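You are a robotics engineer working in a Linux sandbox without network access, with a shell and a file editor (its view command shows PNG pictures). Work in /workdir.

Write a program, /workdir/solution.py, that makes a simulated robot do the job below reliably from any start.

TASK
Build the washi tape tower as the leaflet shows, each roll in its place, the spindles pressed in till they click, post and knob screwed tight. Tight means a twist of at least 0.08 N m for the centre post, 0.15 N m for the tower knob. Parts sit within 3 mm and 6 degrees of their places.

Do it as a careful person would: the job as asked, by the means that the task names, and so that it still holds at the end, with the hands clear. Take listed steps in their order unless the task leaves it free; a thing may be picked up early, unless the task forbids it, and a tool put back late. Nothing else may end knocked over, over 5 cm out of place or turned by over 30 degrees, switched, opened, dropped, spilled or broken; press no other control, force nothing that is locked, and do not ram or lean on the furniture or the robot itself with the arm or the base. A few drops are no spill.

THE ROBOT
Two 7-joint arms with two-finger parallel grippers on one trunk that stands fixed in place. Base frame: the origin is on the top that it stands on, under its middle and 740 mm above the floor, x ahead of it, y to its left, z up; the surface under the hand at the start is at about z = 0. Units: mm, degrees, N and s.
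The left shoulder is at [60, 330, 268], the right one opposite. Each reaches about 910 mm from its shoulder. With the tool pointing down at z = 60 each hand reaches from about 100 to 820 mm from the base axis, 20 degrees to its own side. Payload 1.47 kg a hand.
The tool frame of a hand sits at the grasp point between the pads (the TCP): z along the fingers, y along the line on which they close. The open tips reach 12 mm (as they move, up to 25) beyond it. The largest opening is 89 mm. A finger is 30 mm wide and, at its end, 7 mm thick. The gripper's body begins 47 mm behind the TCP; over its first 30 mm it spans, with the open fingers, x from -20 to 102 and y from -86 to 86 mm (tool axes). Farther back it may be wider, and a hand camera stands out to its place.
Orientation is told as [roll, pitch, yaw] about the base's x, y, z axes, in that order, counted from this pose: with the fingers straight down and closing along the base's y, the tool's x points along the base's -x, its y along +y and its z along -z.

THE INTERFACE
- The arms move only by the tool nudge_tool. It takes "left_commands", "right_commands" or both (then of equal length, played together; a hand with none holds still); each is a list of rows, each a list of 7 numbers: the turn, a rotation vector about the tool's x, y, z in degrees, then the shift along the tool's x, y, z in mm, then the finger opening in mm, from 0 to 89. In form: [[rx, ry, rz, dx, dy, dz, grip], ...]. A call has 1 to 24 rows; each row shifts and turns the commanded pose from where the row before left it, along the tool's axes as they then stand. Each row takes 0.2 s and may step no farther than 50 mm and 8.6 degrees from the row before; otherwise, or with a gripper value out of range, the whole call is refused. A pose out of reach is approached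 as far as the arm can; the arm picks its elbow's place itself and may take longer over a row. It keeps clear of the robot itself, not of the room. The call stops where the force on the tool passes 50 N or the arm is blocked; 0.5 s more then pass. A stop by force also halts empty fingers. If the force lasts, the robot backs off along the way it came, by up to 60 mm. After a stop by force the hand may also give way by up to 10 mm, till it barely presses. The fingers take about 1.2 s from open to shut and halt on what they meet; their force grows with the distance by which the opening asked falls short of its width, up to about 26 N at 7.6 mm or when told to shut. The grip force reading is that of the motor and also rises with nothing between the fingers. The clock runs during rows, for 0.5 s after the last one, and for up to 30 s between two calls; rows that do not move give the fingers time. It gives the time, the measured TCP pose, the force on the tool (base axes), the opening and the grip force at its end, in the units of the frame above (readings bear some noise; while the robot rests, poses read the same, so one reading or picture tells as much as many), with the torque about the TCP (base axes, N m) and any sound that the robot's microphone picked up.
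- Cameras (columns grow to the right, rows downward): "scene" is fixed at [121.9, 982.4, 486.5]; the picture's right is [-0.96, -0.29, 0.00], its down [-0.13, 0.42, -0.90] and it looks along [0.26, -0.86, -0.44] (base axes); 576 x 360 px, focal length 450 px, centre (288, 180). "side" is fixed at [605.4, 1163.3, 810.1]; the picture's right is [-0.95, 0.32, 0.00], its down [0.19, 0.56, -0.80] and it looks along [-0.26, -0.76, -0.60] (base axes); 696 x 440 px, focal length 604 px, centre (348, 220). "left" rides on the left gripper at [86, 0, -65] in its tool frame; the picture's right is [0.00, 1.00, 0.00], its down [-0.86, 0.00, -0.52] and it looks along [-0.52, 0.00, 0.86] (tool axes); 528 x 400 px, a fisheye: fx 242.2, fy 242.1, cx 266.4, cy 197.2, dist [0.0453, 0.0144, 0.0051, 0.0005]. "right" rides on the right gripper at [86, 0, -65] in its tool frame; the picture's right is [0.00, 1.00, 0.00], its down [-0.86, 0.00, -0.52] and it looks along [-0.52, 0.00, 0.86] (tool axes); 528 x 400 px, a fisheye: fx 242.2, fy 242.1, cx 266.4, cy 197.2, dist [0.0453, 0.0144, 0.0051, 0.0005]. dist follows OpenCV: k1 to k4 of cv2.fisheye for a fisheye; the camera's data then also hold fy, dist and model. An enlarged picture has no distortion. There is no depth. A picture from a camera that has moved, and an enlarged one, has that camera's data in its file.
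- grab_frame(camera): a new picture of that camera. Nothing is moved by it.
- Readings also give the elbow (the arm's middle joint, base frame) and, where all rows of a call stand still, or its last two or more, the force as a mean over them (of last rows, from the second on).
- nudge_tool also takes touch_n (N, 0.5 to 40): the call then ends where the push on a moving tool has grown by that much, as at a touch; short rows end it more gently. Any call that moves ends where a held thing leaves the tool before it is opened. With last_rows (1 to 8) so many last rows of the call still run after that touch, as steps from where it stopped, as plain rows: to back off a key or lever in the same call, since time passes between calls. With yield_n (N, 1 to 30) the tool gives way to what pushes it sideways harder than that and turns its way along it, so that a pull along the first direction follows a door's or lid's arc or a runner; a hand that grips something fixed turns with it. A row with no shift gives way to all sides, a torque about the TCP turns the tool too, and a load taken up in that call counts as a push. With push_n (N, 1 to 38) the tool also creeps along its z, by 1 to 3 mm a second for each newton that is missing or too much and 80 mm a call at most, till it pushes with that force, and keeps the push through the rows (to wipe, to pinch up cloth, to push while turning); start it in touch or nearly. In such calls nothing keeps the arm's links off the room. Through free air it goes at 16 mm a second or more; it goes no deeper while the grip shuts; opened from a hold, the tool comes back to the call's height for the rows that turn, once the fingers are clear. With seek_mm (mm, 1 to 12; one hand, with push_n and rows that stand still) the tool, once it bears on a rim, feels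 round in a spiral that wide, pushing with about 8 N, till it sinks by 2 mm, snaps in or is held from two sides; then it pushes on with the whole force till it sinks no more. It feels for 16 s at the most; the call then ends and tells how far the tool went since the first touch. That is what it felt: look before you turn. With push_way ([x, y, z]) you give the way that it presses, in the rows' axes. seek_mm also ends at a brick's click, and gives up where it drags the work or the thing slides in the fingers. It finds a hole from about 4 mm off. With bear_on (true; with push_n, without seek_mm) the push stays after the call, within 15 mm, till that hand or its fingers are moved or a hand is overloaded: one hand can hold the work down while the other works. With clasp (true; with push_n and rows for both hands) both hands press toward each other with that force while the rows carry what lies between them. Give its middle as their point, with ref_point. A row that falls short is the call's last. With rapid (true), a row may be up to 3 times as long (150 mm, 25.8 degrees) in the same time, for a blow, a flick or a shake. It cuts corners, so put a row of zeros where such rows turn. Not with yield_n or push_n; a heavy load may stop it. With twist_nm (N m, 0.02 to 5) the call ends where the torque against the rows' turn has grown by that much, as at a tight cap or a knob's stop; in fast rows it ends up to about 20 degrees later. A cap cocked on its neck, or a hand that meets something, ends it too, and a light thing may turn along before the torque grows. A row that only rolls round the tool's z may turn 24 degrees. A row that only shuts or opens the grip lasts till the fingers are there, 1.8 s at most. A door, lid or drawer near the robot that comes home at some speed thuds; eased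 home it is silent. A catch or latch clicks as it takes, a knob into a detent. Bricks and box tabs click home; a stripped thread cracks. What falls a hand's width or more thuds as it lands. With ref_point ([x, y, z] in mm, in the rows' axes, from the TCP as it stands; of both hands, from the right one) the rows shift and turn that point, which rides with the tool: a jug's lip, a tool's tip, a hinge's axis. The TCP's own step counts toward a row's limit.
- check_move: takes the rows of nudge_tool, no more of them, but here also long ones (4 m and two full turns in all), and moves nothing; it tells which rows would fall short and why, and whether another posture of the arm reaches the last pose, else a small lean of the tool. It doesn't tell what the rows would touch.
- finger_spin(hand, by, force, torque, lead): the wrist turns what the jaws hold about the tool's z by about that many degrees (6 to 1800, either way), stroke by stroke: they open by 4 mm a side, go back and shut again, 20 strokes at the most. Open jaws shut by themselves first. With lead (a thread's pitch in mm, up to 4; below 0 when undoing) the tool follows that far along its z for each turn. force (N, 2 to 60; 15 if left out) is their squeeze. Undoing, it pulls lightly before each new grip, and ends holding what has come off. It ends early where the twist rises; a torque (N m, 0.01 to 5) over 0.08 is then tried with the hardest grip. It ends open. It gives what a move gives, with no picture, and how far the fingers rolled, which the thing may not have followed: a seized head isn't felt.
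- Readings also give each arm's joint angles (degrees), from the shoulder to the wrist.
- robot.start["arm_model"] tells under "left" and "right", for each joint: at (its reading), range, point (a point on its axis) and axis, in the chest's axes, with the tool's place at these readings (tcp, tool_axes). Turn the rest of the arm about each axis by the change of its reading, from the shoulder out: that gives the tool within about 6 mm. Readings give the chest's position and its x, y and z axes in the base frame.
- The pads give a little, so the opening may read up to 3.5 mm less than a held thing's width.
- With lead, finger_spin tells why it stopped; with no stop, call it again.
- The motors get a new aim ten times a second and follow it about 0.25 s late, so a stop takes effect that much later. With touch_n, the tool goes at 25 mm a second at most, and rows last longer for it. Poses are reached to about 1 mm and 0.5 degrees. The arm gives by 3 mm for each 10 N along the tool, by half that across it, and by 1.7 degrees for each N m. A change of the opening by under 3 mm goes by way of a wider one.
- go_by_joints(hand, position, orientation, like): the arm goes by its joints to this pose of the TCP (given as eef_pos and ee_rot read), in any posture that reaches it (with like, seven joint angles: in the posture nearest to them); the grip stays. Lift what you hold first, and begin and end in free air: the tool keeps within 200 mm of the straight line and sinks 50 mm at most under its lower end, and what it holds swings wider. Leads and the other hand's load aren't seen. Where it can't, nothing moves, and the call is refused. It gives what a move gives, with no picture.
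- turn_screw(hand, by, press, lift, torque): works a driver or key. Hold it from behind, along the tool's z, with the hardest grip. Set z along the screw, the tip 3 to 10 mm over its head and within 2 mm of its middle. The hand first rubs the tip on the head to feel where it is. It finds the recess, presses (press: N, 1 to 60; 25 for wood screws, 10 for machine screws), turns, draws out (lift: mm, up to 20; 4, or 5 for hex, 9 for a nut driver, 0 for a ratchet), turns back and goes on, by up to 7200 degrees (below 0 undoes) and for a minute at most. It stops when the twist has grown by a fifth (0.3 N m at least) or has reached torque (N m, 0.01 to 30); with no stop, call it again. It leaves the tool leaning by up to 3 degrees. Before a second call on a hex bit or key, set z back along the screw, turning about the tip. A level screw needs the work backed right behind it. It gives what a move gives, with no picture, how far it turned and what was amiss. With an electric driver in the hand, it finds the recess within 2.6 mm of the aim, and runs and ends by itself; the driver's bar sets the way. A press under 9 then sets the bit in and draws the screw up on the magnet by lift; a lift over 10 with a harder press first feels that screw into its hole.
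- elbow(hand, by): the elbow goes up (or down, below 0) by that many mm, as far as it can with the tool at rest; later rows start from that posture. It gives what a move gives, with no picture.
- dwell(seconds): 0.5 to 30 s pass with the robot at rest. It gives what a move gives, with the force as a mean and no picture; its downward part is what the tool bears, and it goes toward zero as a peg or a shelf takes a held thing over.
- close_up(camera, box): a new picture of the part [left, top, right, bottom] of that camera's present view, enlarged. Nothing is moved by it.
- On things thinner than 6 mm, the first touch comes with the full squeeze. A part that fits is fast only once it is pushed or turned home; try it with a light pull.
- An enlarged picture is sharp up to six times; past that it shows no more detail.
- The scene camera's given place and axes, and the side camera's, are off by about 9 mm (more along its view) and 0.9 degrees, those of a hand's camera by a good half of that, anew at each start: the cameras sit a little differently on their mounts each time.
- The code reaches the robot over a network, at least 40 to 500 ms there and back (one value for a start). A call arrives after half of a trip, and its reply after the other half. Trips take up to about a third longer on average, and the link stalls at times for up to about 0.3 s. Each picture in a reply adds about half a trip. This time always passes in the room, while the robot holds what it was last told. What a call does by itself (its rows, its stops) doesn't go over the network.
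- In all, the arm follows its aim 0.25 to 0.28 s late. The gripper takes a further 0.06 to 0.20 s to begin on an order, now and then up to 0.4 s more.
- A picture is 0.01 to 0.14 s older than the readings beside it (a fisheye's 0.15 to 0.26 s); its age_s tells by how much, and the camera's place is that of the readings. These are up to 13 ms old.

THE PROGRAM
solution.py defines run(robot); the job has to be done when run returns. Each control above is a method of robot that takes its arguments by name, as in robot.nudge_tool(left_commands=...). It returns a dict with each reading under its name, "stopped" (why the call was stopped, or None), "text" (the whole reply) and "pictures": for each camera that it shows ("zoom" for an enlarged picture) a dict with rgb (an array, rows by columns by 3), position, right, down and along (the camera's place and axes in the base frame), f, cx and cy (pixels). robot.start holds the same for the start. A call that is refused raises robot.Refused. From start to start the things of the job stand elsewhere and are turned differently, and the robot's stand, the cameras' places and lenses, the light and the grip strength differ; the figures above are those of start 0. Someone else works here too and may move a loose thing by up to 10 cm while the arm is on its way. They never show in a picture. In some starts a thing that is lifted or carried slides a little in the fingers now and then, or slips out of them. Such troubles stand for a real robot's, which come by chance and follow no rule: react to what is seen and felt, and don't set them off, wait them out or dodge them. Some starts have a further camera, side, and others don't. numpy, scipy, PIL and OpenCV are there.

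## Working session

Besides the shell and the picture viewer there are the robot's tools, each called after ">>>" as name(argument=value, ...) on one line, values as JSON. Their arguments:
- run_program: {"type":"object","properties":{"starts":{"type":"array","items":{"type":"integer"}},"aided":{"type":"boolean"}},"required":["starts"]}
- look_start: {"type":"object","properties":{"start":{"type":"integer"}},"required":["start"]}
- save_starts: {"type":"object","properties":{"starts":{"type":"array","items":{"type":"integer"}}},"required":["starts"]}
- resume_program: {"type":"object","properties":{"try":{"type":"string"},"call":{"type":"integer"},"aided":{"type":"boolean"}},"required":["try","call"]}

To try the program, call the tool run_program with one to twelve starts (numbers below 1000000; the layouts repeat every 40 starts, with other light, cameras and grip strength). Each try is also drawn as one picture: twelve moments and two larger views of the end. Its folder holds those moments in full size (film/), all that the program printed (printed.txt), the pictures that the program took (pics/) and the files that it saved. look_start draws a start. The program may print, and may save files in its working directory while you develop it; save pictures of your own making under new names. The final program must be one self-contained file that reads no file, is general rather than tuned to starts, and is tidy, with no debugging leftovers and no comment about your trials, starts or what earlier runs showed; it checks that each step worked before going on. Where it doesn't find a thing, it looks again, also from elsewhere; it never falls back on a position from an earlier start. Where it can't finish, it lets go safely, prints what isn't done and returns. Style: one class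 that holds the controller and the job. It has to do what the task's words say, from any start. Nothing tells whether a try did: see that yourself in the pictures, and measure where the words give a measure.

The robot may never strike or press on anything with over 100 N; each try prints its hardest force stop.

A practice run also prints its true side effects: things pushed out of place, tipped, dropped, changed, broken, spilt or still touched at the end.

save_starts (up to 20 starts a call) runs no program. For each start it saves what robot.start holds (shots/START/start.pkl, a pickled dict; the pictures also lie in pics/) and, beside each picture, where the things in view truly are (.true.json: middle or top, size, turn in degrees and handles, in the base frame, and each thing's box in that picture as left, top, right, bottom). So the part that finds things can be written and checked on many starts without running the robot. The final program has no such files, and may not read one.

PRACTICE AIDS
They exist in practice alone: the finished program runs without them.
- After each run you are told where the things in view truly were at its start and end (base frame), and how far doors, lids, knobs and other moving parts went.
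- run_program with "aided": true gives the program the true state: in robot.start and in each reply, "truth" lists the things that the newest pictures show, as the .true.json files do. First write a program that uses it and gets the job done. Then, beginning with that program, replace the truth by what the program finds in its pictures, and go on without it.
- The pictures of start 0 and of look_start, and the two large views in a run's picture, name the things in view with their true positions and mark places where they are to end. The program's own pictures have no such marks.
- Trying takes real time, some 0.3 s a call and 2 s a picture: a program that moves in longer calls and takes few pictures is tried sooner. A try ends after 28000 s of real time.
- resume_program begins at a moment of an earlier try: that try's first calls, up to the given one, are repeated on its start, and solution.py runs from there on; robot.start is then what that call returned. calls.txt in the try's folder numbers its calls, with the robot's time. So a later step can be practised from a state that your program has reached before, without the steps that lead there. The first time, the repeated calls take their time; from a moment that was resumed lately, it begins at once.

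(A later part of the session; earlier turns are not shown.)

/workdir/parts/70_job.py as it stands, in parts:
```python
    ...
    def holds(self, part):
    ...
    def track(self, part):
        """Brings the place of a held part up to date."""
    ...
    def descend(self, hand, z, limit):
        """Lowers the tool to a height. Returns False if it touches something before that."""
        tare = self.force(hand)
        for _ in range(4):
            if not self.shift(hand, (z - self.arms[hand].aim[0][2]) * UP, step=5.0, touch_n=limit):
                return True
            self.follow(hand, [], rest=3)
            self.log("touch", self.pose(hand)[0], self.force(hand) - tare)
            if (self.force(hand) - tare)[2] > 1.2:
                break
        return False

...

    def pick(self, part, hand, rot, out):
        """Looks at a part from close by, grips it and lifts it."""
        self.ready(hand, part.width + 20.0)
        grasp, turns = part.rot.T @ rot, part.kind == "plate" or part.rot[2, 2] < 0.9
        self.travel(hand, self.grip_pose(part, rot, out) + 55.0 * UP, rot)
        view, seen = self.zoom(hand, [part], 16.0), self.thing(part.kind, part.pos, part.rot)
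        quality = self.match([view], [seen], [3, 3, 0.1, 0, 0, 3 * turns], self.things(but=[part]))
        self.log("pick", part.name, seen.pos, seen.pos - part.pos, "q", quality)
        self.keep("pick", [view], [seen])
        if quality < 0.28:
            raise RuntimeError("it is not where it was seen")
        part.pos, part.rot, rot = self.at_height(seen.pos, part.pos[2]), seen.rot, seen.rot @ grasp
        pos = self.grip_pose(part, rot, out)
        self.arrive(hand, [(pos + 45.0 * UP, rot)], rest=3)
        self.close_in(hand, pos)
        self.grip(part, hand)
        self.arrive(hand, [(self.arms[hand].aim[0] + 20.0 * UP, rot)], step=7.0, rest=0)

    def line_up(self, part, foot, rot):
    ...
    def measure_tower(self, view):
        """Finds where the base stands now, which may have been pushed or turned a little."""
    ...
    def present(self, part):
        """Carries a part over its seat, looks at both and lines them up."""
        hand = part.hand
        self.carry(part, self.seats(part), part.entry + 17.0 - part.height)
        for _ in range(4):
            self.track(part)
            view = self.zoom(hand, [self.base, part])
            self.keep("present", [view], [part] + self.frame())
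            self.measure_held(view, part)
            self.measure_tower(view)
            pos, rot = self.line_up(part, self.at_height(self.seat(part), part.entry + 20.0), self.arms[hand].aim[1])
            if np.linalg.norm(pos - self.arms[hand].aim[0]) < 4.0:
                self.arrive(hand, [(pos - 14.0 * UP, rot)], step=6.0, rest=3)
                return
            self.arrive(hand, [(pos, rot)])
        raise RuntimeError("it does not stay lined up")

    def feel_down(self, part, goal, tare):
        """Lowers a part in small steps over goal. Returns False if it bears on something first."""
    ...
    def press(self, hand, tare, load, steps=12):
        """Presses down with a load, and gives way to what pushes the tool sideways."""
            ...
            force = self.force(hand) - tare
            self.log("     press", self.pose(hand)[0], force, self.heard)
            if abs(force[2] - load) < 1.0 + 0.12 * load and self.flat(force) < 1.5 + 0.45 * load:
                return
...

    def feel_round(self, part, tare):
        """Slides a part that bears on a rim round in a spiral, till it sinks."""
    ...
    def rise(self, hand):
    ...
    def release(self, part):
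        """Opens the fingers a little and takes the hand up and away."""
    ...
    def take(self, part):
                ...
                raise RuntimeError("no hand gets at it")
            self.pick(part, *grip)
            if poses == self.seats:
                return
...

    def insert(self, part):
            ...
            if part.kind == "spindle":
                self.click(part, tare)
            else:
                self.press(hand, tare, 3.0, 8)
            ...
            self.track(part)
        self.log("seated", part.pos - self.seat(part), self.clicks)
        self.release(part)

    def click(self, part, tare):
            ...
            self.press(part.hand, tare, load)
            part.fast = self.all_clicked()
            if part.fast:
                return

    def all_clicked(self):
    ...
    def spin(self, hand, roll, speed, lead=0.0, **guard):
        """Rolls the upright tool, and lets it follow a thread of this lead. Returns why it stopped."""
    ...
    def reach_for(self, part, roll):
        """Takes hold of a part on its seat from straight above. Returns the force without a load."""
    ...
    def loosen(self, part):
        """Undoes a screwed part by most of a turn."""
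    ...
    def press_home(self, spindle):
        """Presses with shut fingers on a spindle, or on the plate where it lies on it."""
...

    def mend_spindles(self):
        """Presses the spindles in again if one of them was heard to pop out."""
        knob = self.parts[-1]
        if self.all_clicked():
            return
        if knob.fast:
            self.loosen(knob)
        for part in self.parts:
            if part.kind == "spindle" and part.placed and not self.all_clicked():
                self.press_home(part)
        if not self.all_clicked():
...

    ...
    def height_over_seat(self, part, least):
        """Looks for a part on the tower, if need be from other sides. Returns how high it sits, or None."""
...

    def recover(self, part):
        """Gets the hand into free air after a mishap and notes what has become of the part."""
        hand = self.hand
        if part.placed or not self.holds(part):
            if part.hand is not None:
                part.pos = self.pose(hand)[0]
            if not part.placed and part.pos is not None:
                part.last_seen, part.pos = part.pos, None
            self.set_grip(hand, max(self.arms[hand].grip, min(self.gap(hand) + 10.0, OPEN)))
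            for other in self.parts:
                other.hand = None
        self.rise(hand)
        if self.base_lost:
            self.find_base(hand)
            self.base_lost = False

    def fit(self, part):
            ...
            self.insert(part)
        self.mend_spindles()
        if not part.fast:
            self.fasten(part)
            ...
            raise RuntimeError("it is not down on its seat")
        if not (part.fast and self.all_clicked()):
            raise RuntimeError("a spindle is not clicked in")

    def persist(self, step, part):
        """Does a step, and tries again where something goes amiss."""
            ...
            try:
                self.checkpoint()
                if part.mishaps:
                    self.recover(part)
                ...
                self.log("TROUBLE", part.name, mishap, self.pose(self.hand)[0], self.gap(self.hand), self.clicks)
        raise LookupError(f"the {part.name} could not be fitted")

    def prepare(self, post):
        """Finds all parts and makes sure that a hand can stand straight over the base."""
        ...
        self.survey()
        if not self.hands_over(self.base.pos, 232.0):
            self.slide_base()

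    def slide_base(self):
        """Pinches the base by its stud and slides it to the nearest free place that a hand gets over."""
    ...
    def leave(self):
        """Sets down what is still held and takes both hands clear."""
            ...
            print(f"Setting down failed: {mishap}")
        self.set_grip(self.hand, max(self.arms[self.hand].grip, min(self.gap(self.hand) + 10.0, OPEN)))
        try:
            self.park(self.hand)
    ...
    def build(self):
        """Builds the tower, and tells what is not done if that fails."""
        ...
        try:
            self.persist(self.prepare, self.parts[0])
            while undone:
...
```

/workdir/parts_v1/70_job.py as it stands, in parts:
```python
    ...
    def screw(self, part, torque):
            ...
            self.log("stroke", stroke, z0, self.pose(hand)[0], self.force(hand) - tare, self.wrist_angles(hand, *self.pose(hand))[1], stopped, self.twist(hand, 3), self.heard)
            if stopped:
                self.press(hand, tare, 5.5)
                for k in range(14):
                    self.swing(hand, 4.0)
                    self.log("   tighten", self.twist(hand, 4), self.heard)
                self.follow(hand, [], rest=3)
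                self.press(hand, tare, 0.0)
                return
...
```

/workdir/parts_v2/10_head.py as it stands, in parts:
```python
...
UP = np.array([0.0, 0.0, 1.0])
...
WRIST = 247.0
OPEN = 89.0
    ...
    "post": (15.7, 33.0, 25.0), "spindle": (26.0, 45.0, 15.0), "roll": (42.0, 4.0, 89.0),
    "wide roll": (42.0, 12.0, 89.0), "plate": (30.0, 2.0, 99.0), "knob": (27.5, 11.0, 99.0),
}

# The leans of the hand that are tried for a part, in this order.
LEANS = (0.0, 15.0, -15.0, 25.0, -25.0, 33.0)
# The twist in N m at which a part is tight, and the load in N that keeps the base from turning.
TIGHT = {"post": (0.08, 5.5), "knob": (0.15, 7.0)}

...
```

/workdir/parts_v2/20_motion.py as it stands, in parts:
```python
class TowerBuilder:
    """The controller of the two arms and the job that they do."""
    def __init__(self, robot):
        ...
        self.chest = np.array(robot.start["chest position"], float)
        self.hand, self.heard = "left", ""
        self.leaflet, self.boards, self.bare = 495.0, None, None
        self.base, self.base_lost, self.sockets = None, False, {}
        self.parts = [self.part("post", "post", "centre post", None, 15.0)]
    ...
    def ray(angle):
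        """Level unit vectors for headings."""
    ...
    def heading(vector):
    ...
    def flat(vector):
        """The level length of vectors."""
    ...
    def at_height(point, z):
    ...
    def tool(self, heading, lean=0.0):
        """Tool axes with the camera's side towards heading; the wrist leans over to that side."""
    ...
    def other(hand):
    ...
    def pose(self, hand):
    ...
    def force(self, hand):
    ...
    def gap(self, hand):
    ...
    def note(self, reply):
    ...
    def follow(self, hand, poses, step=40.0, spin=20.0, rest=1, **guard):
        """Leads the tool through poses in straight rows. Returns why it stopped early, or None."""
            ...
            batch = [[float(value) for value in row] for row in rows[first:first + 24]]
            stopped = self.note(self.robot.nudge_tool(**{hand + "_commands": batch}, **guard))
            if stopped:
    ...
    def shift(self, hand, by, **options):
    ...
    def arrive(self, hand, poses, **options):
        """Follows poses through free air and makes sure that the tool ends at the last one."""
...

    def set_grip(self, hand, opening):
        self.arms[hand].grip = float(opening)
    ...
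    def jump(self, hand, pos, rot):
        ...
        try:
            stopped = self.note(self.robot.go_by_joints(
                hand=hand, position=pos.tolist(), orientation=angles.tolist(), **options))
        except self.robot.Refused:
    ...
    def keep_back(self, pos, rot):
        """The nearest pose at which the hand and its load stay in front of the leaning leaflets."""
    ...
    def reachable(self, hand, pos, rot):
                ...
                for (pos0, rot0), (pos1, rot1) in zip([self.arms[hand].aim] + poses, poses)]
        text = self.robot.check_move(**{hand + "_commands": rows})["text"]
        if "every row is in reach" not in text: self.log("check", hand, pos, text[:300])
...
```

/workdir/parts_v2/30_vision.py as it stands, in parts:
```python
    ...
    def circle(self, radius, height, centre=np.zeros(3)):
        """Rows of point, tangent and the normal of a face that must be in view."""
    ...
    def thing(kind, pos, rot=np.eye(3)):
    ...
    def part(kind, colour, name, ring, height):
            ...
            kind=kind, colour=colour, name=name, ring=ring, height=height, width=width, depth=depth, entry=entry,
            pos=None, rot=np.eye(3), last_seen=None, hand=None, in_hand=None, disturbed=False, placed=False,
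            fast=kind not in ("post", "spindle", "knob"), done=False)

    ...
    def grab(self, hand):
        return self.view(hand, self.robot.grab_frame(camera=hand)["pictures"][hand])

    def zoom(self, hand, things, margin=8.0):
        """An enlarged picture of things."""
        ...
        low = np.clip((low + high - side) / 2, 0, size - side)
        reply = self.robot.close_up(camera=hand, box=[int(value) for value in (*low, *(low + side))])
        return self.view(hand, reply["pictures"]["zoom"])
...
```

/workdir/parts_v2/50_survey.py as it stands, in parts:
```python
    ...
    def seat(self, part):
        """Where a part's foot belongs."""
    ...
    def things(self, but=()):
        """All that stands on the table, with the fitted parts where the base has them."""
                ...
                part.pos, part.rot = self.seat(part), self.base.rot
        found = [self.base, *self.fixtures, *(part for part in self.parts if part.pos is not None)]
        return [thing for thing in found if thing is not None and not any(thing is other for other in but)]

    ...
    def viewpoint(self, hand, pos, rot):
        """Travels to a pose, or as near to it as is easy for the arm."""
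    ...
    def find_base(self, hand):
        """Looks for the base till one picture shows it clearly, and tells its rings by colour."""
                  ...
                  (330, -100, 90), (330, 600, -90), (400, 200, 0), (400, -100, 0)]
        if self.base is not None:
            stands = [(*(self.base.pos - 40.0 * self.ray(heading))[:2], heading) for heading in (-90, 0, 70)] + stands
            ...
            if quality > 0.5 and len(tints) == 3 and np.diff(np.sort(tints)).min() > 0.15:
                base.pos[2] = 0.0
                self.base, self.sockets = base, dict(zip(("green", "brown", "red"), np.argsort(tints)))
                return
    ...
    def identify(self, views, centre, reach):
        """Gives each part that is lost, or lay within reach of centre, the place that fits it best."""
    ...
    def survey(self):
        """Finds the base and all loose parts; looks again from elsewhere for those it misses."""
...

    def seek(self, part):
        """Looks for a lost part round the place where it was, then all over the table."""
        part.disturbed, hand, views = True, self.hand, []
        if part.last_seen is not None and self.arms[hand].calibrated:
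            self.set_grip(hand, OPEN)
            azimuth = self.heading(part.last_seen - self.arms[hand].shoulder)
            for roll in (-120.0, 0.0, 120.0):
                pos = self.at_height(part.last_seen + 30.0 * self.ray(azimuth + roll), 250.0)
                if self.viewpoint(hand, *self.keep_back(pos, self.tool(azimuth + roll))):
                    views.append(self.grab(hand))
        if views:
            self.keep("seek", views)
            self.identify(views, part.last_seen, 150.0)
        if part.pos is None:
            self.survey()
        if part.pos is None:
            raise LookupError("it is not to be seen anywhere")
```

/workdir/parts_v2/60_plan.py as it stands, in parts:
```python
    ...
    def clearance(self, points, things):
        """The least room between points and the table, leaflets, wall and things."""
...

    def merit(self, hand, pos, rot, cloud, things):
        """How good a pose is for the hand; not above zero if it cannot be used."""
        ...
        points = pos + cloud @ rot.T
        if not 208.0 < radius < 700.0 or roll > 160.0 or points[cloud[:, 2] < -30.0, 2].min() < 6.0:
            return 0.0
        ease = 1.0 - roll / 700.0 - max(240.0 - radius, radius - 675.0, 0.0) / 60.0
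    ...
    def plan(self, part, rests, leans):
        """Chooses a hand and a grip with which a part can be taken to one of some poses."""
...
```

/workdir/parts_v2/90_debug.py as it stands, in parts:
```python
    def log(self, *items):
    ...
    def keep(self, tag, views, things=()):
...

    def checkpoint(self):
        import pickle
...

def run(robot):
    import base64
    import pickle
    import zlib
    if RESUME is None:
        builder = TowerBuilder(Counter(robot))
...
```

```bash
cd /workdir; cat > edit.py <<'E'
import re
class F:
    def __init__(s,name): s.p='/workdir/parts/'+name; s.s=open(s.p).read()
    def sub(s,name,new):
        m=re.search(r'    (@staticmethod\n    )?def '+name+r'\(.*?(?=\n    def |\n    @|\n    # ---|\Z)',s.s,re.S)
        assert m,name
        s.s=s.s[:m.start()]+(new.strip('\n')+'\n' if new.strip() else '')+s.s[m.end()+(0 if new.strip() else 1):]; return s
    def rep(s,a,b,n=1):
        assert s.s.count(a)>=1,a
        assert n==0 or s.s.count(a)==n,(a,s.s.count(a))
        s.s=s.s.replace(a,b); return s
    def save(s): open(s.p,'w').write(s.s)
E
python3 - <<'E'
from edit import F
f=F('10_head.py')
f.rep('''    "wide roll": (42.0, 12.0, 89.0), "plate": (30.0, 2.0, 99.0), "knob": (27.5, 11.0, 99.0),
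''','''    "wide roll": (42.0, 12.0, 89.0), "plate": (30.0, 2.0, 99.0), "knob": (27.5, 11.0, 99.0),
    "base": (6.0, 17.0, 0.0),
''')
f.rep('''# The twist in N m at which a part is tight, and the load in N that keeps the base from turning.
TIGHT = {"post": (0.08, 5.5), "knob": (0.15, 7.0)}''','''# The twist in N m at which a part is tight.
TIGHT = {"post": 0.08, "knob": 0.15}''')
f.save()
f=F('20_motion.py')
f.rep('self.hand, self.heard = "left", ""','self.hand, self.clicked, self.popped = "left", False, False')
f.rep('self.base, self.base_lost, self.sockets = None, False, {}','self.base, self.base_lost, self.sockets = self.part("base", None, "base", None, 0.0), False, {}')
f.sub('note','''
    def call(self, control, **options):
        """Uses a control of the robot, and notes its readings and what it has heard."""
        reply = getattr(self.robot, control)(**options)
        if "left_eef_pos" in reply:
            self.state = reply
        sounds = str(reply.get("heard", ""))
        if sounds: self.log("HEARD", control, sounds)
        self.clicked |= "snap" in sounds or "click" in sounds
        self.popped |= "pop" in sounds
        return reply
''')
f.rep('stopped = self.note(self.robot.nudge_tool(**{hand + "_commands": batch}, **guard))','stopped = self.call("nudge_tool", **{hand + "_commands": batch}, **guard)["stopped"]')
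f.rep('''stopped = self.note(self.robot.go_by_joints(
                hand=hand, position=pos.tolist(), orientation=angles.tolist(), **options))''','''stopped = self.call("go_by_joints", hand=hand, position=pos.tolist(), orientation=angles.tolist(),
                                **options)["stopped"]''')
f.rep('self.robot.check_move(**{hand + "_commands": rows})','self.call("check_move", **{hand + "_commands": rows})')
f.rep('''    def set_grip(self''','''    def open_up(self, hand):
        """Makes sure that the fingers hold nothing, with little room taken."""
        if self.arms[hand].grip < self.gap(hand) + 1.0 and self.arms[hand].grip < 5.0:
            self.set_grip(hand, min(self.gap(hand) + 10.0, OPEN))

    def set_grip(self''')
f.rep('if self.arms[hand].grip < self.gap(hand) + 1.0 and self.arms[hand].grip < 5.0:','if self.arms[hand].grip == 0.0:')
f.save()
f=F('30_vision.py')
f.rep('self.robot.grab_frame(camera=hand)','self.call("grab_frame", camera=hand)')
f.rep('self.robot.close_up(camera=hand, box','self.call("close_up", camera=hand, box')
f.rep('''last_seen=None, hand=None, in_hand=None, disturbed=False, placed=False,
            fast=kind not in ("post", "spindle", "knob"), done=False)''','''last_seen=None, hand=None, in_hand=None, disturbed=False, mishaps=0,
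            placed=False, fast=kind not in ("post", "spindle", "knob"))''')
f.save()
f=F('50_survey.py')
f.rep('''        found = [self.base, *self.fixtures, *(part for part in self.parts if part.pos is not None)]
        return [thing for thing in found if thing is not None and not any(thing is other for other in but)]''','''        return [thing for thing in (self.base, *self.fixtures, *self.parts)
                if thing.pos is not None and not any(thing is other for other in but)]''')
f.rep('if self.base is not None:','if self.base.pos is not None:')
f.rep('''                base.pos[2] = 0.0
                self.base, self.sockets = base, dict(zip(("green", "brown", "red"), np.argsort(tints)))''','''                self.base.pos, self.base.rot = self.at_height(base.pos, 0.0), base.rot
                self.sockets = dict(zip(("green", "brown", "red"), np.argsort(tints)))''')
f.sub('seek','''
    def seek(self, part):
        """Looks for a lost part round the place where it was, on its seat, and all over the table."""
        part.disturbed, hand, views = True, self.hand, []
        if part.last_seen is not None and self.arms[hand].calibrated:
            self.set_grip(hand, OPEN)
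            azimuth = self.heading(part.last_seen - self.arms[hand].shoulder)
            for roll in (-120.0, 0.0, 120.0):
                pos = self.at_height(part.last_seen + 30.0 * self.ray(azimuth + roll), 250.0)
                if self.viewpoint(hand, *self.keep_back(pos, self.tool(azimuth + roll))):
                    views.append(self.grab(hand))
        if views:
            self.keep("seek", views)
            self.identify(views, part.last_seen, 150.0)
            if part.pos is None and self.flat(part.last_seen - self.seat(part)) < 60.0:
                part.placed = self.height_over_seat(part, 0.44) is not None
        if part.pos is None and not part.placed:
            self.survey()
        if part.pos is None and not part.placed:
            raise LookupError(f"the {part.name} is not to be seen anywhere")
''')
f.save()
f=F('60_plan.py')
f.rep('''        if not 208.0 < radius < 700.0 or roll > 160.0 or points[cloud[:, 2] < -30.0, 2].min() < 6.0:
            return 0.0''','''        if (hand not in self.hands_over(pos - WRIST * rot[:, 2]) or roll > 160.0
                or points[cloud[:, 2] < -30.0, 2].min() < 6.0):
            return 0.0''')
f.rep('''    def merit(self''','''    def hands_over(self, point, nearest=208.0):
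        """The hands whose wrist can stand over a point."""
        radii = {hand: self.flat(point - arm.shoulder) for hand, arm in self.arms.items()}
        return [hand for hand in radii if nearest < radii[hand] < 700.0 and radii[self.other(hand)] > 260.0]

    def merit(self''')
f.save()
f=F('70_job.py')
f.rep('self.log("     press", self.pose(hand)[0], force, self.heard)','self.log("     press", self.pose(hand)[0], force)')
f.rep('self.clicks)','self.clicked, self.popped)',0)
f.rep('''    def pick(self, part, hand, rot, out):
        """Looks at a part from close by, grips it and lifts it."""''','''    def grasp(self, part, hand, rot, out):
        """Looks at a part from close by and grips it."""''')
f.rep('''        self.grip(part, hand)
        self.arrive(hand, [(self.arms[hand].aim[0] + 20.0 * UP, rot)], step=7.0, rest=0)
''','''        self.grip(part, hand)
''')
f.rep('''            self.pick(part, *grip)
''','''            self.grasp(part, *grip)
            self.shift(part.hand, 20.0 * UP, step=7.0, rest=0)
            self.track(part)
''')
f.rep('''        hand = part.hand
        self.present(part)
''','''        hand, self.clicked = part.hand, False
        self.present(part)
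''')
f.sub('click','''
    def click(self, hand, tare):
        """Presses down, harder each time, till something is heard to snap in."""
        for load in (5.0, 9.0, 14.0):
            self.press(hand, tare, load)
            if self.clicked:
                return
''')
f.sub('all_clicked','')
f.rep('''                self.click(part, tare)
''','''                self.click(hand, tare)
                part.fast = self.clicked
''')
f.rep('''        tare = self.force(hand)
        self.descend(hand, pos[2] - 3.0, 3.0)
        for load in (7.0, 14.0):
            if not self.all_clicked():
                self.press(hand, tare, load)
        self.rise(hand)
''','''        tare, self.clicked = self.force(hand), False
        self.descend(hand, pos[2] - 3.0, 3.0)
        self.click(hand, tare)
        self.rise(hand)
''')
f.sub('mend_spindles','''
    def mend_spindles(self):
        """Presses all spindles home again, with the knob undone, after one was heard to pop out."""
        if self.parts[-1].fast:
            self.loosen(self.parts[-1])
        for part in self.parts:
            if part.kind == "spindle" and part.placed:
                self.press_home(part)
        self.popped = False
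''')
f.rep('part.fast = self.all_clicked()\n        else:\n            self.screw','part.fast = self.clicked\n        else:\n            self.screw')
f.sub('recover','''
    def recover(self, part):
        """Gets the hand into free air after a mishap and notes what has become of the part."""
        hand = self.hand
        if part.placed or part is self.base or not self.holds(part):
            if part.hand is not None:
                part.pos, part.hand = self.pose(hand)[0], None
            if not part.placed and part.pos is not None:
                part.last_seen, part.pos = part.pos, None
            self.open_up(hand)
        self.rise(hand)
        if self.base_lost:
            self.find_base(hand)
            self.base_lost = False
''')
f.rep('''        self.mend_spindles()
        if not part.fast:''','''        if self.popped:
            self.mend_spindles()
        if not part.fast:''')
f.rep('''        if not (part.fast and self.all_clicked()):
            raise''','''        if self.popped or not part.fast:
            raise''')
f.rep('''    def prepare(self, post):''','''    def prepare(self, base):''')
f.rep('''        if not self.hands_over(self.base.pos, 232.0):
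            self.slide_base()''','''        if not self.hands_over(base.pos, 232.0):
            self.slide(base)''')
f.sub('slide_base','''
    def slide(self, base):
        """Pinches the base by its stud and slides it to the nearest free place that a hand gets over."""
        rim, others = base.pos + self.circle(74.0, 0.0)[:, :3], self.things(but=[base])
        for way in (length * out for length in range(10, 160, 5) for out in self.ray(np.arange(0.0, 360.0, 10.0))):
            if (self.hands_over(base.pos + way, 238.0)
                    and self.clearance(np.vstack([rim + way / 2.0, rim + way]), others) > 5.0):
                grip = self.plan(base, [self.thing("base", base.pos + way, base.rot)], LEANS)
                if grip:
                    break
        else:
            raise LookupError("there is no room for the base within reach")
        self.grasp(base, *grip)
        self.shift(base.hand, way, step=3.0, rest=3)
        self.track(base)
        self.release(base)
        self.measure_tower(self.zoom(self.hand, [base]))
        if not self.hands_over(base.pos, 225.0):
            raise RuntimeError("it has not followed the hand")
''')
f.rep('''        self.set_grip(self.hand, max(self.arms[self.hand].grip, min(self.gap(self.hand) + 10.0, OPEN)))
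''','''        self.open_up(self.hand)
''')
f.rep('self.persist(self.prepare, self.parts[0])','self.persist(self.prepare, self.base)')
f.rep('raise LookupError(f"the {part.name} could not be fitted")','raise LookupError(f"the step with the {part.name} keeps failing")')
f.save()
f=F('90_debug.py')
s=f.s
s=s[:s.index('    def checkpoint')]+'''

def run(robot):
    TowerBuilder(robot).build()
'''
f.s=s; f.save()
F('70_job.py').rep('                self.checkpoint()\n','').save()
E
cat > mk.py <<'E'
"""mk.py [exp.py]: builds solution.py (with debugging), optionally with an experiment appended"""
import sys,glob
src=''.join(open(f).read() for f in sorted(glob.glob('/workdir/parts/*.py')))
for e in sys.argv[1:]: src+='\n\n'+open(e).read()
open('/workdir/solution.py','w').write(src)
compile(src,'solution.py','exec'); print(len(src))
E
python3 mk.py; python3 -m pyflakes solution.py 2>&1 | head; sed -n '/def take/,$p' parts/70_job.py
```

```text
81845
python3.13: No module named pyflakes
    def take(self, part):
        """Picks a part up so that it can be fitted; stands it up or moves it first where need be."""
        for _ in range(4):
            if part.pos is None:
                self.seek(part)
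            if part.rot[2, 2] > 0.9:
                ways = [(self.seats, LEANS), (self.stands, LEANS)]
            else:
                ways = [(self.stands, (-45.0, -55.0)), (self.beds, (0.0,))]
            for poses, leans in ways:
                rests = poses(part)
                grip = self.plan(part, rests, leans)
                if grip:
                    break
            else:
                raise RuntimeError("no hand gets at it")
            self.grasp(part, *grip)
            self.shift(part.hand, 20.0 * UP, step=7.0, rest=0)
            self.track(part)
            if poses == self.seats:
                return
            self.put_down(part, rests)
        raise RuntimeError("no hand can take it to its seat")

    def insert(self, part):
        """Sets a held part onto its seat and lets go."""
        hand, self.clicked = part.hand, False
        self.present(part)
        if "roll" in part.kind:
            self.track(part)
            self.shift(hand, self.at_height(self.seat(part) - part.pos, -3.0), rest=3)
            self.track(part)
            self.descend(hand, max(part.height + self.pose(hand)[0][2] - part.pos[2] + 0.5, 45.0), 3.0)
            self.track(part)
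            if part.pos[2] > 74.0:
                raise RuntimeError("it does not go over the spindle")
            part.placed = True
        else:
            tare, part.placed = self.enter(part), True
            if part.kind == "spindle":
                self.click(hand, tare)
                part.fast = self.clicked
            else:
                self.press(hand, tare, 3.0, 8)
            self.press(hand, tare, 0.0)
            self.track(part)
        self.log("seated", part.pos - self.seat(part), self.clicked, self.popped)
        self.release(part)

    def click(self, hand, tare):
        """Presses down, harder each time, till something is heard to snap in."""
        for load in (5.0, 9.0, 14.0):
            self.press(hand, tare, load)
            if self.clicked:
                return

    def roll(self, hand):
        return self.wrist_angles(hand, *self.arms[hand].aim)[1]

    def spin(self, hand, roll, speed, lead=0.0, **guard):
        """Rolls the upright tool, and lets it follow a thread of this lead. Returns why it stopped."""
        (pos, rot), angle = self.arms[hand].aim, roll - self.roll(hand)
        poses = [(pos + UP * lead * part / 360.0, self.turn(UP * part) @ rot) for part in angle * np.arange(1, 4) / 3]
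        return self.follow(hand, poses, spin=speed, rest=0, **guard)

    def reach_for(self, part, roll):
        """Takes hold of a part on its seat from straight above. Returns the force without a load."""
        standing = SimpleNamespace(**vars(part))
        standing.pos, standing.rot = self.seat(part), self.base.rot
        for hand in self.hands_over(standing.pos):
            rot = self.tool(self.heading(standing.pos - self.arms[hand].shoulder) + roll)
            if self.reachable(hand, self.grip_pose(standing, rot, np.zeros(3)), rot):
                break
        else:
            raise RuntimeError("no hand can get straight over it")
        self.ready(hand, part.width + 12.0)
        self.travel(hand, self.grip_pose(standing, rot, np.zeros(3)) + 55.0 * UP, rot)
        standing.pos = self.seat(part) + self.check(part) * UP
        standing.pos[:2] = self.seat(part)[:2]
        self.close_in(hand, self.grip_pose(standing, rot, np.zeros(3)))
        tare = self.force(hand)
        self.grip(part, hand)
        self.follow(hand, [], rest=3)
        return tare

    def regrip(self, part, roll, z):
        """Lets go, rolls the hand and takes hold again at a height. Returns the force without a load."""
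        hand = part.hand
        self.follow(hand, [(self.pose(hand)[0], self.arms[hand].aim[1])], rest=0)
        self.set_grip(hand, part.width + 9.0)
        self.spin(hand, roll, 20.0)
        self.shift(hand, (z - self.pose(hand)[0][2]) * UP, rest=3)
        tare = self.force(hand)
        self.set_grip(hand, 0.0)
        self.follow(hand, [], rest=3)
        self.track(part)
        return tare

    def screw(self, part):
        """Screws a part down, stroke by stroke, till more twist than the task asks for is felt twice."""
        tare, hand = self.reach_for(part, 140.0), part.hand
        z, aim, felt = self.pose(hand)[0][2], 0.0, 0
        for stroke in range(30):
            self.press(hand, tare, 8.0 if aim else 5.0)
            before = self.roll(hand)
            if aim:
                stopped = self.spin(hand, before - 22.0, 1.0, twist_nm=aim)
                felt += bool(stopped)
                aim = aim if stopped else max(aim - 0.01, TIGHT[part.kind] + 0.025)
            else:
                stopped = self.spin(hand, -140.0, 5.0, 1.0, twist_nm=0.06)
                aim = TIGHT[part.kind] + 0.06 if stopped else 0.0
            self.log("stroke", stroke, before - self.roll(hand), bool(stopped), "aim", aim, self.pose(hand)[0], z, self.force(hand) - tare, self.state[hand + "_moment"][2], self.clicked, self.popped)
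            z += (self.roll(hand) - before) / 360.0
            self.base.pos = self.at_height(self.pose(hand)[0], 0.0)
            if felt == 2:
                part.fast = True
                return self.press(hand, tare, 0.0)
            if self.roll(hand) < -110.0 or self.pose(hand)[0][2] < z - 2.5:
                tare = self.regrip(part, 140.0, z)
        raise RuntimeError("it does not get tight")

    def loosen(self, part):
        """Undoes a screwed part by most of a turn."""
        tare, hand = self.reach_for(part, -120.0), part.hand
        part.fast = False
        self.press(hand, tare, 6.0)
        self.spin(hand, 120.0, 5.0, 1.0)
        self.base.pos = self.at_height(self.pose(hand)[0], 0.0)
        self.press(hand, tare, 0.0)
        self.release(part)

    def press_home(self, spindle):
        """Presses with shut fingers on a spindle, or on the plate where it lies on it."""
        for hand, about in ((hand, about) for hand in self.hands_over(self.base.pos) for about in (0.0, 180.0)):
            out = self.seat(spindle) - self.base.pos
            rot = self.tool(self.heading(out) + about)
            pos = self.at_height(self.base.pos + 0.9 * out, 90.0 + self.tips(0.0))
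            if abs(self.wrist_angles(hand, pos, rot)[1]) < 150.0 and self.reachable(hand, pos, rot):
                break
        else:
            raise RuntimeError("no hand can get straight over a spindle")
        self.ready(hand, 0.0)
        before = self.seat(spindle)
        self.travel(hand, pos + 45.0 * UP, rot)
        self.measure_tower(self.zoom(hand, self.frame()))
        self.arrive(hand, [(self.at_height(pos + self.seat(spindle) - before, pos[2] + 12.0), rot)], rest=3)
        tare, self.clicked = self.force(hand), False
        self.descend(hand, pos[2] - 3.0, 3.0)
        self.click(hand, tare)
        self.rise(hand)

    def mend_spindles(self):
        """Presses all spindles home again, with the knob undone, after one was heard to pop out."""
        if self.parts[-1].fast:
            self.loosen(self.parts[-1])
        for part in self.parts:
            if part.kind == "spindle" and part.placed:
                self.press_home(part)
        self.popped = False

    def fasten(self, part):
        """Screws a part tight, or presses a spindle in once more."""
        if part.kind == "spindle":
            self.press_home(part)
            part.fast = self.clicked
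        else:
            self.screw(part)
            self.release(part)

    def height_over_seat(self, part, least):
        """Looks for a part on the tower, if need be from other sides. Returns how high it sits, or None."""
        hand = self.hand
        azimuth = self.heading(self.base.pos - self.arms[hand].shoulder)
        for roll in (None, -110.0, 0.0, 110.0):
            if roll is not None and not self.viewpoint(hand, self.at_height(self.seat(part), 190.0), self.tool(azimuth + roll)):
                continue
            view = self.zoom(hand, self.frame() + [self.thing(part.kind, self.seat(part))])
            self.measure_tower(view)
            seen = self.thing(part.kind, self.seat(part) + (0.0 if part.fast else 3.0) * UP, self.base.rot)
            play = 1.2 if "roll" in part.kind else 0.3
            quality = self.match([view], [seen], [play, play, 2, 0, 0, 0], self.things(but=[part]))
            self.keep("inspect", [view], [seen] + self.frame())
            self.log("inspect", part.name, seen.pos - self.seat(part), "q", quality)
            if quality > least:
                return seen.pos[2] - self.seat(part)[2]
        return None

    def check(self, part):
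        """Makes sure that a part is on the tower. Returns its height over its seat."""
        height = self.height_over_seat(part, 0.36)
        if height is None:
            part.pos, part.placed = self.seat(part), False
            raise RuntimeError("it is not seen on the tower")
        return height

    def recover(self, part):
        """Gets the hand into free air after a mishap and notes what has become of the part."""
        hand = self.hand
        if part.placed or part is self.base or not self.holds(part):
            if part.hand is not None:
                part.pos, part.hand = self.pose(hand)[0], None
            if not part.placed and part.pos is not None:
                part.last_seen, part.pos = part.pos, None
            self.open_up(hand)
        self.rise(hand)
        if self.base_lost:
            self.find_base(hand)
            self.base_lost = False

    def fit(self, part):
        """Does one step of the leaflet, or what is left of it, and checks it."""
        if part.hand and part.mishaps % 2 == 0:
            self.put_down(part, self.stands(part))
        if not part.placed and part.pos is None:
            self.seek(part)
        if not part.placed:
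            if not part.hand:
                self.take(part)
            self.insert(part)
        if self.popped:
            self.mend_spindles()
        if not part.fast:
            self.fasten(part)
        if self.check(part) > 2.5:
            part.fast = part.kind not in TIGHT
            raise RuntimeError("it is not down on its seat")
        if self.popped or not part.fast:
            raise RuntimeError("a spindle is not clicked in")

    def persist(self, step, part):
        """Does a step, and tries again where something goes amiss."""
        for part.mishaps in range(9):
            try:
                if part.mishaps:
                    self.recover(part)
                return step(part)
            except (RuntimeError, self.robot.Refused) as mishap:
                print(f"{part.name}: {mishap}")
                self.log("TROUBLE", part.name, mishap, self.pose(self.hand)[0], self.gap(self.hand), self.clicked, self.popped)
        raise LookupError(f"the step with the {part.name} keeps failing")

    def prepare(self, base):
        """Finds all parts and makes sure that a hand can stand straight over the base."""
        self.park("right")
        self.park("left")
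        self.survey()
        if not self.hands_over(base.pos, 232.0):
            self.slide(base)

    def slide(self, base):
        """Pinches the base by its stud and slides it to the nearest free place that a hand gets over."""
        rim, others = base.pos + self.circle(74.0, 0.0)[:, :3], self.things(but=[base])
        for way in (length * out for length in range(10, 160, 5) for out in self.ray(np.arange(0.0, 360.0, 10.0))):
            if (self.hands_over(base.pos + way, 238.0)
                    and self.clearance(np.vstack([rim + way / 2.0, rim + way]), others) > 5.0):
                grip = self.plan(base, [self.thing("base", base.pos + way, base.rot)], LEANS)
                if grip:
                    break
        else:
            raise LookupError("there is no room for the base within reach")
        self.grasp(base, *grip)
        self.shift(base.hand, way, step=3.0, rest=3)
        self.track(base)
        self.release(base)
        self.measure_tower(self.zoom(self.hand, [base]))
        if not self.hands_over(base.pos, 225.0):
            raise RuntimeError("it has not followed the hand")

    def leave(self):
        """Sets down what is still held and takes both hands clear."""
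        try:
            for part in self.parts:
                if self.holds(part) and not part.placed:
                    self.rise(part.hand)
                    self.put_down(part, self.stands(part))
        except (RuntimeError, self.robot.Refused) as mishap:
            print(f"Setting down failed: {mishap}")
        self.open_up(self.hand)
        try:
            self.park(self.hand)
        except (RuntimeError, self.robot.Refused) as mishap:
            print(f"Parking failed: {mishap}")

    def build(self):
        """Builds the tower, and tells what is not done if that fails."""
        undone = list(self.parts)
        try:
            self.persist(self.prepare, self.base)
            while undone:
                self.persist(self.fit, undone[0])
                undone.pop(0)
            print("The tower is built.")
        except LookupError as reason:
            print(f"Stopped: {reason}. Not done: {', '.join(part.name for part in undone)}.")
        self.leave()
```

```bash
cd /workdir; python3 - <<'E'
from edit import F
f=F('70_job.py')
f.rep('''                felt += bool(stopped)
                aim = aim if stopped else max(aim - 0.01, TIGHT[part.kind] + 0.025)
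''','''                if stopped:
                    felt += 1
                elif aim > TIGHT[part.kind] + 0.035:
                    aim -= 0.01
                else:
                    aim, felt = 0.0, 0
''')
f.save()
E
cat > exp3.py <<'E'
class Experiment(TowerBuilder):
    tested = False
    def insert(self, part):
        if part.kind == "knob" and not self.tested:
            self.tested = True
            hand = part.hand
            for trial, off in enumerate([(0, 0), (1.2, 0), (-0.6, 1.0), (-0.6, -1.0), (0, 0), (1.2, 0)]):
                self.present(part)
                off = np.array([*off, 0.0])
                tare = self.force(hand)
                self.log("TRIAL", trial, off, "tool x", self.heading(self.pose(hand)[1][:, 0]), "in hand", part.in_hand[0])
                if not self.feel_down(part, self.at_height(self.seat(part) + off, 96.0), tare) and part.pos[2] > 97.2:
                    if trial < 4:
                        self.feel_round(part, tare)
                    else:
                        reply = self.call("nudge_tool", **{hand + "_commands": [[0.0] * 7] * 3}, push_n=5.0, seek_mm=3.0)
                        self.log("SEEK", [l for l in reply["text"].splitlines() if "seek" in l or "stop" in l or "felt" in l or "sank" in l][:3])
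                        self.arms[hand].aim = (self.pose(hand)[0], self.arms[hand].aim[1])
                        self.follow(hand, [], rest=3)
                self.press(hand, tare, 3.0, 5)
                self.press(hand, tare, 0.0, 5)
                self.track(part)
                self.log("RESULT", trial, part.pos - self.seat(part), "tool frame", self.pose(hand)[1].T @ (part.pos - self.seat(part)), self.force(hand) - tare)
                self.rise(hand)
        super().insert(part)

    def undo_test(self, part):
        tare, hand = self.reach_for(part, 0.0), part.hand
        for limit in ((0.06, 0.08, 0.1, 0.12, 0.14, 0.17) if part.kind == "post" else (0.1, 0.13, 0.16, 0.19, 0.22, 0.26)):
            self.press(hand, tare, 8.0)
            before = self.roll(hand)
            stopped = self.spin(hand, before + 10.0, 0.5, twist_nm=limit)
            self.log("UNDO", part.kind, limit, self.roll(hand) - before, bool(stopped), self.state[hand + "_moment"][2])
            if not stopped:
                break
        self.press(hand, tare, 0.0)
        self.base.pos = self.at_height(self.pose(hand)[0], 0.0)
        self.release(part)
        part.fast = False


def run(robot):
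    builder = Experiment(robot)
    builder.persist(builder.prepare, builder.base)
    full = builder.base.pos[0] < 320 and builder.base.pos[1] > 300
    if full:
        builder.tested = True
    for part in builder.parts:
        if full or "roll" not in part.kind:
            builder.persist(builder.fit, part)
            if part.kind in TIGHT and not full:
                builder.undo_test(part)
                if part.kind == "knob":
                    builder.persist(builder.fit, part)
                    builder.popped = True
                builder.persist(builder.fit, part)
    builder.leave()
E
python3 mk.py exp3.py
```

```text
84781
```

>>> run_program(starts=[1,3,5,8])

```text
start 1: the program crashed; ended at 2755 s after 1772 calls; force stops 0; side effects: none; picture: runs/020_start1/film.png
truly, at the start (base frame, mm): tape tower base middle [230.0, 383.0, 13.0], turned 4.0 degrees; three-armed plate middle [127.0, 165.0, 5.0], turned -16.0 degrees; maple washi roll middle [389.0, 480.0, 8.0], turned 146.0 degrees; striped washi roll middle [73.0, 433.0, 8.0], turned 89.0 degrees; daisy washi roll middle [57.0, 611.0, 8.0], turned -30.0 degrees; spotted washi roll middle [326.0, 675.0, 8.0], turned -116.0 degrees; fern washi roll middle [412.0, 816.0, 8.0], turned 173.0 degrees; striped washi roll middle [318.0, 601.0, 8.0], turned -150.0 degrees; starry washi roll middle [406.0, 640.0, 8.0], turned 168.0 degrees; spotted washi roll middle [241.0, 649.0, 8.0], turned -140.0 degrees; maple washi roll middle [234.0, 745.0, 15.0], turned 4.0 degrees; fern washi roll middle [519.0, 746.0, 8.0], turned 112.0 degrees; starry washi roll middle [240.0, 511.0, 8.0], turned -10.0 degrees; centre post middle [428.0, 288.0, 46.0], turned -92.0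 degrees; tape spindle middle [388.0, 554.0, 41.0], turned 140.0 degrees; tape spindle middle [264.0, 263.0, 41.0], turned 142.0 degrees
truly, at the end (base frame, mm): tape tower base middle [302.0, 389.0, 13.0], turned 42.0 degrees; three-armed plate middle [297.0, 395.0, 86.0], turned 42.0 degrees; maple washi roll middle [288.0, 344.0, 23.0], turned -172.0 degrees; striped washi roll middle [288.0, 344.0, 38.0], turned 68.0 degrees; daisy washi roll middle [288.0, 346.0, 53.0], turned -51.0 degrees; spotted washi roll middle [288.0, 346.0, 68.0], turned -93.0 degrees; fern washi roll middle [349.0, 398.0, 23.0], turned 123.0 degrees; striped washi roll middle [349.0, 399.0, 38.0], turned 176.0 degrees; starry washi roll middle [348.0, 398.0, 53.0], turned 163.0 degrees; spotted washi roll middle [348.0, 398.0, 68.0], turned 171.0 degrees; maple washi roll middle [272.0, 424.0, 30.0], turned 75.0 degrees; fern washi roll middle [272.0, 424.0, 53.0], turned -165.0 degrees; starry washi roll middle [272.0, 424.0, 68.0], turned 45.0 degrees; centre post middle [302.0, 389.0, 57.0], turned 8.0 degrees; tape spindle middle [347.0, 399.0, 47.0], turned 129.0 degrees; tape spindle middle [271.0, 423.0, 48.0], turned -97.0 degrees
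knob: the base is not where it was seen
knob: a spindle is not clicked in
knob: a spindle is not clicked in
knob: a spindle is not clicked in
knob: a spindle is not clicked in
knob: a spindle is not clicked in
knob: a spindle is not clicked in
knob: the base is not where it was seen
knob: a spindle is not clicked in
Traceback (most recent call last):
  File "solution.py", line 1614, in run
    builder.persist(builder.fit, part)
    ~~~~~~~~~~~~~~~^^^^^^^^^^^^^^^^^^^
  File "solution.py", line 1483, in persist
    raise LookupError(f"the step with the {part.name} keeps failing")
LookupError: the step with the knob keeps failing

start 3: the program crashed; ended at 2254 s after 994 calls; force stops 0; side effects: tower knob is still touched; picture: runs/020_start3/film.png
truly, at the start (base frame, mm): tape tower base middle [386.0, 15.0, 13.0], turned -90.0 degrees; three-armed plate middle [170.0, -176.0, 5.0], turned -7.0 degrees; maple washi roll middle [387.0, 376.0, 8.0], turned 16.0 degrees; striped washi roll middle [182.0, 104.0, 8.0], turned 74.0 degrees; daisy washi roll middle [304.0, 391.0, 8.0], turned -93.0 degrees; spotted washi roll middle [368.0, -120.0, 8.0], turned -68.0 degrees; fern washi roll middle [420.0, 132.0, 8.0], turned 69.0 degrees; striped washi roll middle [364.0, 201.0, 8.0], turned -72.0 degrees; starry washi roll middle [500.0, 80.0, 8.0], turned -95.0 degrees; spotted washi roll middle [327.0, 266.0, 8.0], turned -176.0 degrees; maple washi roll middle [196.0, -41.0, 15.0], turned -136.0 degrees; fern washi roll middle [226.0, 350.0, 8.0], turned 26.0 degrees; starry washi roll middle [97.0, 138.0, 8.0], turned -39.0 degrees; centre post middle [470.0, -119.0, 46.0], turned -81.0 degrees; tape spindle middle [402.0, -181.0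, 41.0], turned -136.0 degrees; tape spindle middle [300.0, 140.0, 41.0], turned 35.0 degrees
truly, at the end (base frame, mm): tape tower base middle [400.0, -99.0, 201.0], turned -132.0 degrees; three-armed plate middle [408.0, -105.0, 274.0], turned -132.0 degrees; maple washi roll middle [387.0, 376.0, 8.0], turned 16.0 degrees; striped washi roll middle [182.0, 104.0, 8.0], turned 74.0 degrees; daisy washi roll middle [304.0, 391.0, 8.0], turned -93.0 degrees; spotted washi roll middle [368.0, -120.0, 8.0], turned -68.0 degrees; fern washi roll middle [420.0, 132.0, 8.0], turned 69.0 degrees; striped washi roll middle [364.0, 201.0, 8.0], turned -72.0 degrees; starry washi roll middle [500.0, 80.0, 8.0], turned -95.0 degrees; spotted washi roll middle [327.0, 266.0, 8.0], turned -176.0 degrees; maple washi roll middle [196.0, -41.0, 15.0], turned -136.0 degrees; fern washi roll middle [226.0, 350.0, 8.0], turned 26.0 degrees; starry washi roll middle [97.0, 138.0, 8.0], turned -39.0 degrees; centre post middle [401.0, -99.0, 245.0], turned -118.0 degrees; tape spindle middle [435.0, -130.0, 235.0], turned -121.0 degrees; tape spindle middle [357.0, -113.0, 236.0], turned -83.0 degrees
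knob: the base is not where it was seen
knob: the base is not to be seen
knob: the base is not to be seen
knob: the base is not to be seen
knob: the base is not to be seen
knob: the base is not to be seen
knob: the base is not to be seen
knob: the base is not to be seen
knob: the base is not to be seen
Traceback (most recent call last):
  File "solution.py", line 1614, in run
    builder.persist(builder.fit, part)
    ~~~~~~~~~~~~~~~^^^^^^^^^^^^^^^^^^^
  File "solution.py", line 1483, in persist
    raise LookupError(f"the step with the {part.name} keeps failing")
LookupError: the step with the knob keeps failing

start 5: the program crashed; ended at 1170 s after 637 calls; force stops 0; side effects: none; picture: runs/020_start5/film.png
truly, at the start (base frame, mm): tape tower base middle [377.0, 236.0, 13.0], turned -86.0 degrees; three-armed plate middle [136.0, -23.0, 5.0], turned 23.0 degrees; maple washi roll middle [316.0, 394.0, 8.0], turned 61.0 degrees; striped washi roll middle [251.0, 310.0, 8.0], turned -120.0 degrees; daisy washi roll middle [255.0, 484.0, 8.0], turned -180.0 degrees; spotted washi roll middle [357.0, 476.0, 8.0], turned -100.0 degrees; fern washi roll middle [404.0, 552.0, 8.0], turned 8.0 degrees; striped washi roll middle [254.0, 215.0, 8.0], turned 96.0 degrees; starry washi roll middle [450.0, 417.0, 8.0], turned -55.0 degrees; spotted washi roll middle [242.0, 380.0, 8.0], turned 168.0 degrees; maple washi roll middle [135.0, 474.0, 15.0], turned 58.0 degrees; fern washi roll middle [316.0, 552.0, 8.0], turned -134.0 degrees; starry washi roll middle [530.0, 519.0, 8.0], turned -70.0 degrees; centre post middle [353.0, 64.0, 46.0], turned -76.0 degrees; tape spindle middle [179.0, 327.0, 41.0], turned 5.0 degrees; tape spindle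 middle [493.0, 24.0, 41.0], turned 109.0 degrees
truly, at the end (base frame, mm): tape tower base middle [393.0, 239.0, 13.0], turned -91.0 degrees; three-armed plate middle [136.0, -23.0, 5.0], turned 23.0 degrees; maple washi roll middle [316.0, 394.0, 8.0], turned 61.0 degrees; striped washi roll middle [251.0, 310.0, 8.0], turned -120.0 degrees; daisy washi roll middle [255.0, 484.0, 8.0], turned -180.0 degrees; spotted washi roll middle [357.0, 476.0, 8.0], turned -100.0 degrees; fern washi roll middle [404.0, 552.0, 8.0], turned 8.0 degrees; striped washi roll middle [254.0, 215.0, 8.0], turned 96.0 degrees; starry washi roll middle [450.0, 417.0, 8.0], turned -55.0 degrees; spotted washi roll middle [242.0, 380.0, 8.0], turned 168.0 degrees; maple washi roll middle [135.0, 474.0, 15.0], turned 58.0 degrees; fern washi roll middle [316.0, 552.0, 8.0], turned -134.0 degrees; starry washi roll middle [530.0, 519.0, 8.0], turned -70.0 degrees; centre post middle [393.0, 239.0, 57.0], turned -51.0 degrees; tape spindle middle [439.0, 238.0, 48.0], turned -11.0 degrees; tape spindle middle [461.0, 147.0, 16.0], turned 62.0 degrees
spindle in the brown ring: the left arm was stopped: stopped in row 13 (left hand): the held thing left the tool; the commanded pose is now the measured one
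spindle in the red ring: it is not where it was seen
Traceback (most recent call last):
  File "solution.py", line 1614, in run
    builder.persist(builder.fit, part)
    ~~~~~~~~~~~~~~~^^^^^^^^^^^^^^^^^^^
  File "solution.py", line 1479, in persist
    return step(part)
  File "solution.py", line 1458, in fit
    self.seek(part)
    ~~~~~~~~~^^^^^^
  File "solution.py", line 873, in seek
    raise LookupError(f"the {part.name} is not to be seen anywhere")
LookupError: the spindle in the red ring is not to be seen anywhere

start 8: the program crashed; ended at 2323 s after 1064 calls; force stops 0; side effects: tower knob is still touched; picture: runs/020_start8/film.png
truly, at the start (base frame, mm): tape tower base middle [295.0, -43.0, 13.0], turned 0.0 degrees; three-armed plate middle [227.0, -358.0, 5.0], turned 105.0 degrees; maple washi roll middle [216.0, 293.0, 8.0], turned 141.0 degrees; striped washi roll middle [73.0, 208.0, 8.0], turned 38.0 degrees; daisy washi roll middle [304.0, 96.0, 8.0], turned 138.0 degrees; spotted washi roll middle [447.0, 128.0, 8.0], turned 3.0 degrees; fern washi roll middle [447.0, 199.0, 8.0], turned -176.0 degrees; striped washi roll middle [102.0, 90.0, 8.0], turned -176.0 degrees; starry washi roll middle [203.0, 210.0, 8.0], turned -115.0 degrees; spotted washi roll middle [523.0, 308.0, 8.0], turned -89.0 degrees; maple washi roll middle [358.0, 207.0, 15.0], turned -64.0 degrees; fern washi roll middle [137.0, 18.0, 8.0], turned -109.0 degrees; starry washi roll middle [284.0, 215.0, 8.0], turned 25.0 degrees; centre post middle [340.0, -206.0, 46.0], turned -100.0 degrees; tape spindle middle [204.0, 144.0, 41.0], turned 27.0 degrees; tape spindle middle [245.0, -198.0, 41.0], turned 89.0 degrees
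truly, at the end (base frame, mm): tape tower base middle [399.0, -100.0, 202.0], turned -79.0 degrees; three-armed plate middle [397.0, -109.0, 275.0], turned 160.0 degrees; maple washi roll middle [216.0, 293.0, 8.0], turned 141.0 degrees; striped washi roll middle [73.0, 208.0, 8.0], turned 38.0 degrees; daisy washi roll middle [304.0, 96.0, 8.0], turned 138.0 degrees; spotted washi roll middle [447.0, 128.0, 8.0], turned 3.0 degrees; fern washi roll middle [447.0, 199.0, 8.0], turned -176.0 degrees; striped washi roll middle [102.0, 90.0, 8.0], turned -176.0 degrees; starry washi roll middle [203.0, 210.0, 8.0], turned -115.0 degrees; spotted washi roll middle [523.0, 308.0, 8.0], turned -89.0 degrees; maple washi roll middle [358.0, 207.0, 15.0], turned -64.0 degrees; fern washi roll middle [137.0, 18.0, 8.0], turned -109.0 degrees; starry washi roll middle [284.0, 215.0, 8.0], turned 25.0 degrees; centre post middle [399.0, -100.0, 247.0], turned -172.0 degrees; tape spindle middle [384.0, -144.0, 238.0], turned -36.0 degrees; tape spindle middle [444.0, -92.0, 237.0], turned 70.0 degrees
centre post: the base is not where it was seen
knob: the base is not where it was seen
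knob: the base is not to be seen
knob: the base is not to be seen
knob: the base is not to be seen
knob: the base is not to be seen
knob: the base is not to be seen
knob: the base is not to be seen
knob: the base is not to be seen
knob: the base is not to be seen
Traceback (most recent call last):
  File "solution.py", line 1614, in run
    builder.persist(builder.fit, part)
    ~~~~~~~~~~~~~~~^^^^^^^^^^^^^^^^^^^
  File "solution.py", line 1483, in persist
    raise LookupError(f"the step with the {part.name} keeps failing")
LookupError: the step with the knob keeps failing
```

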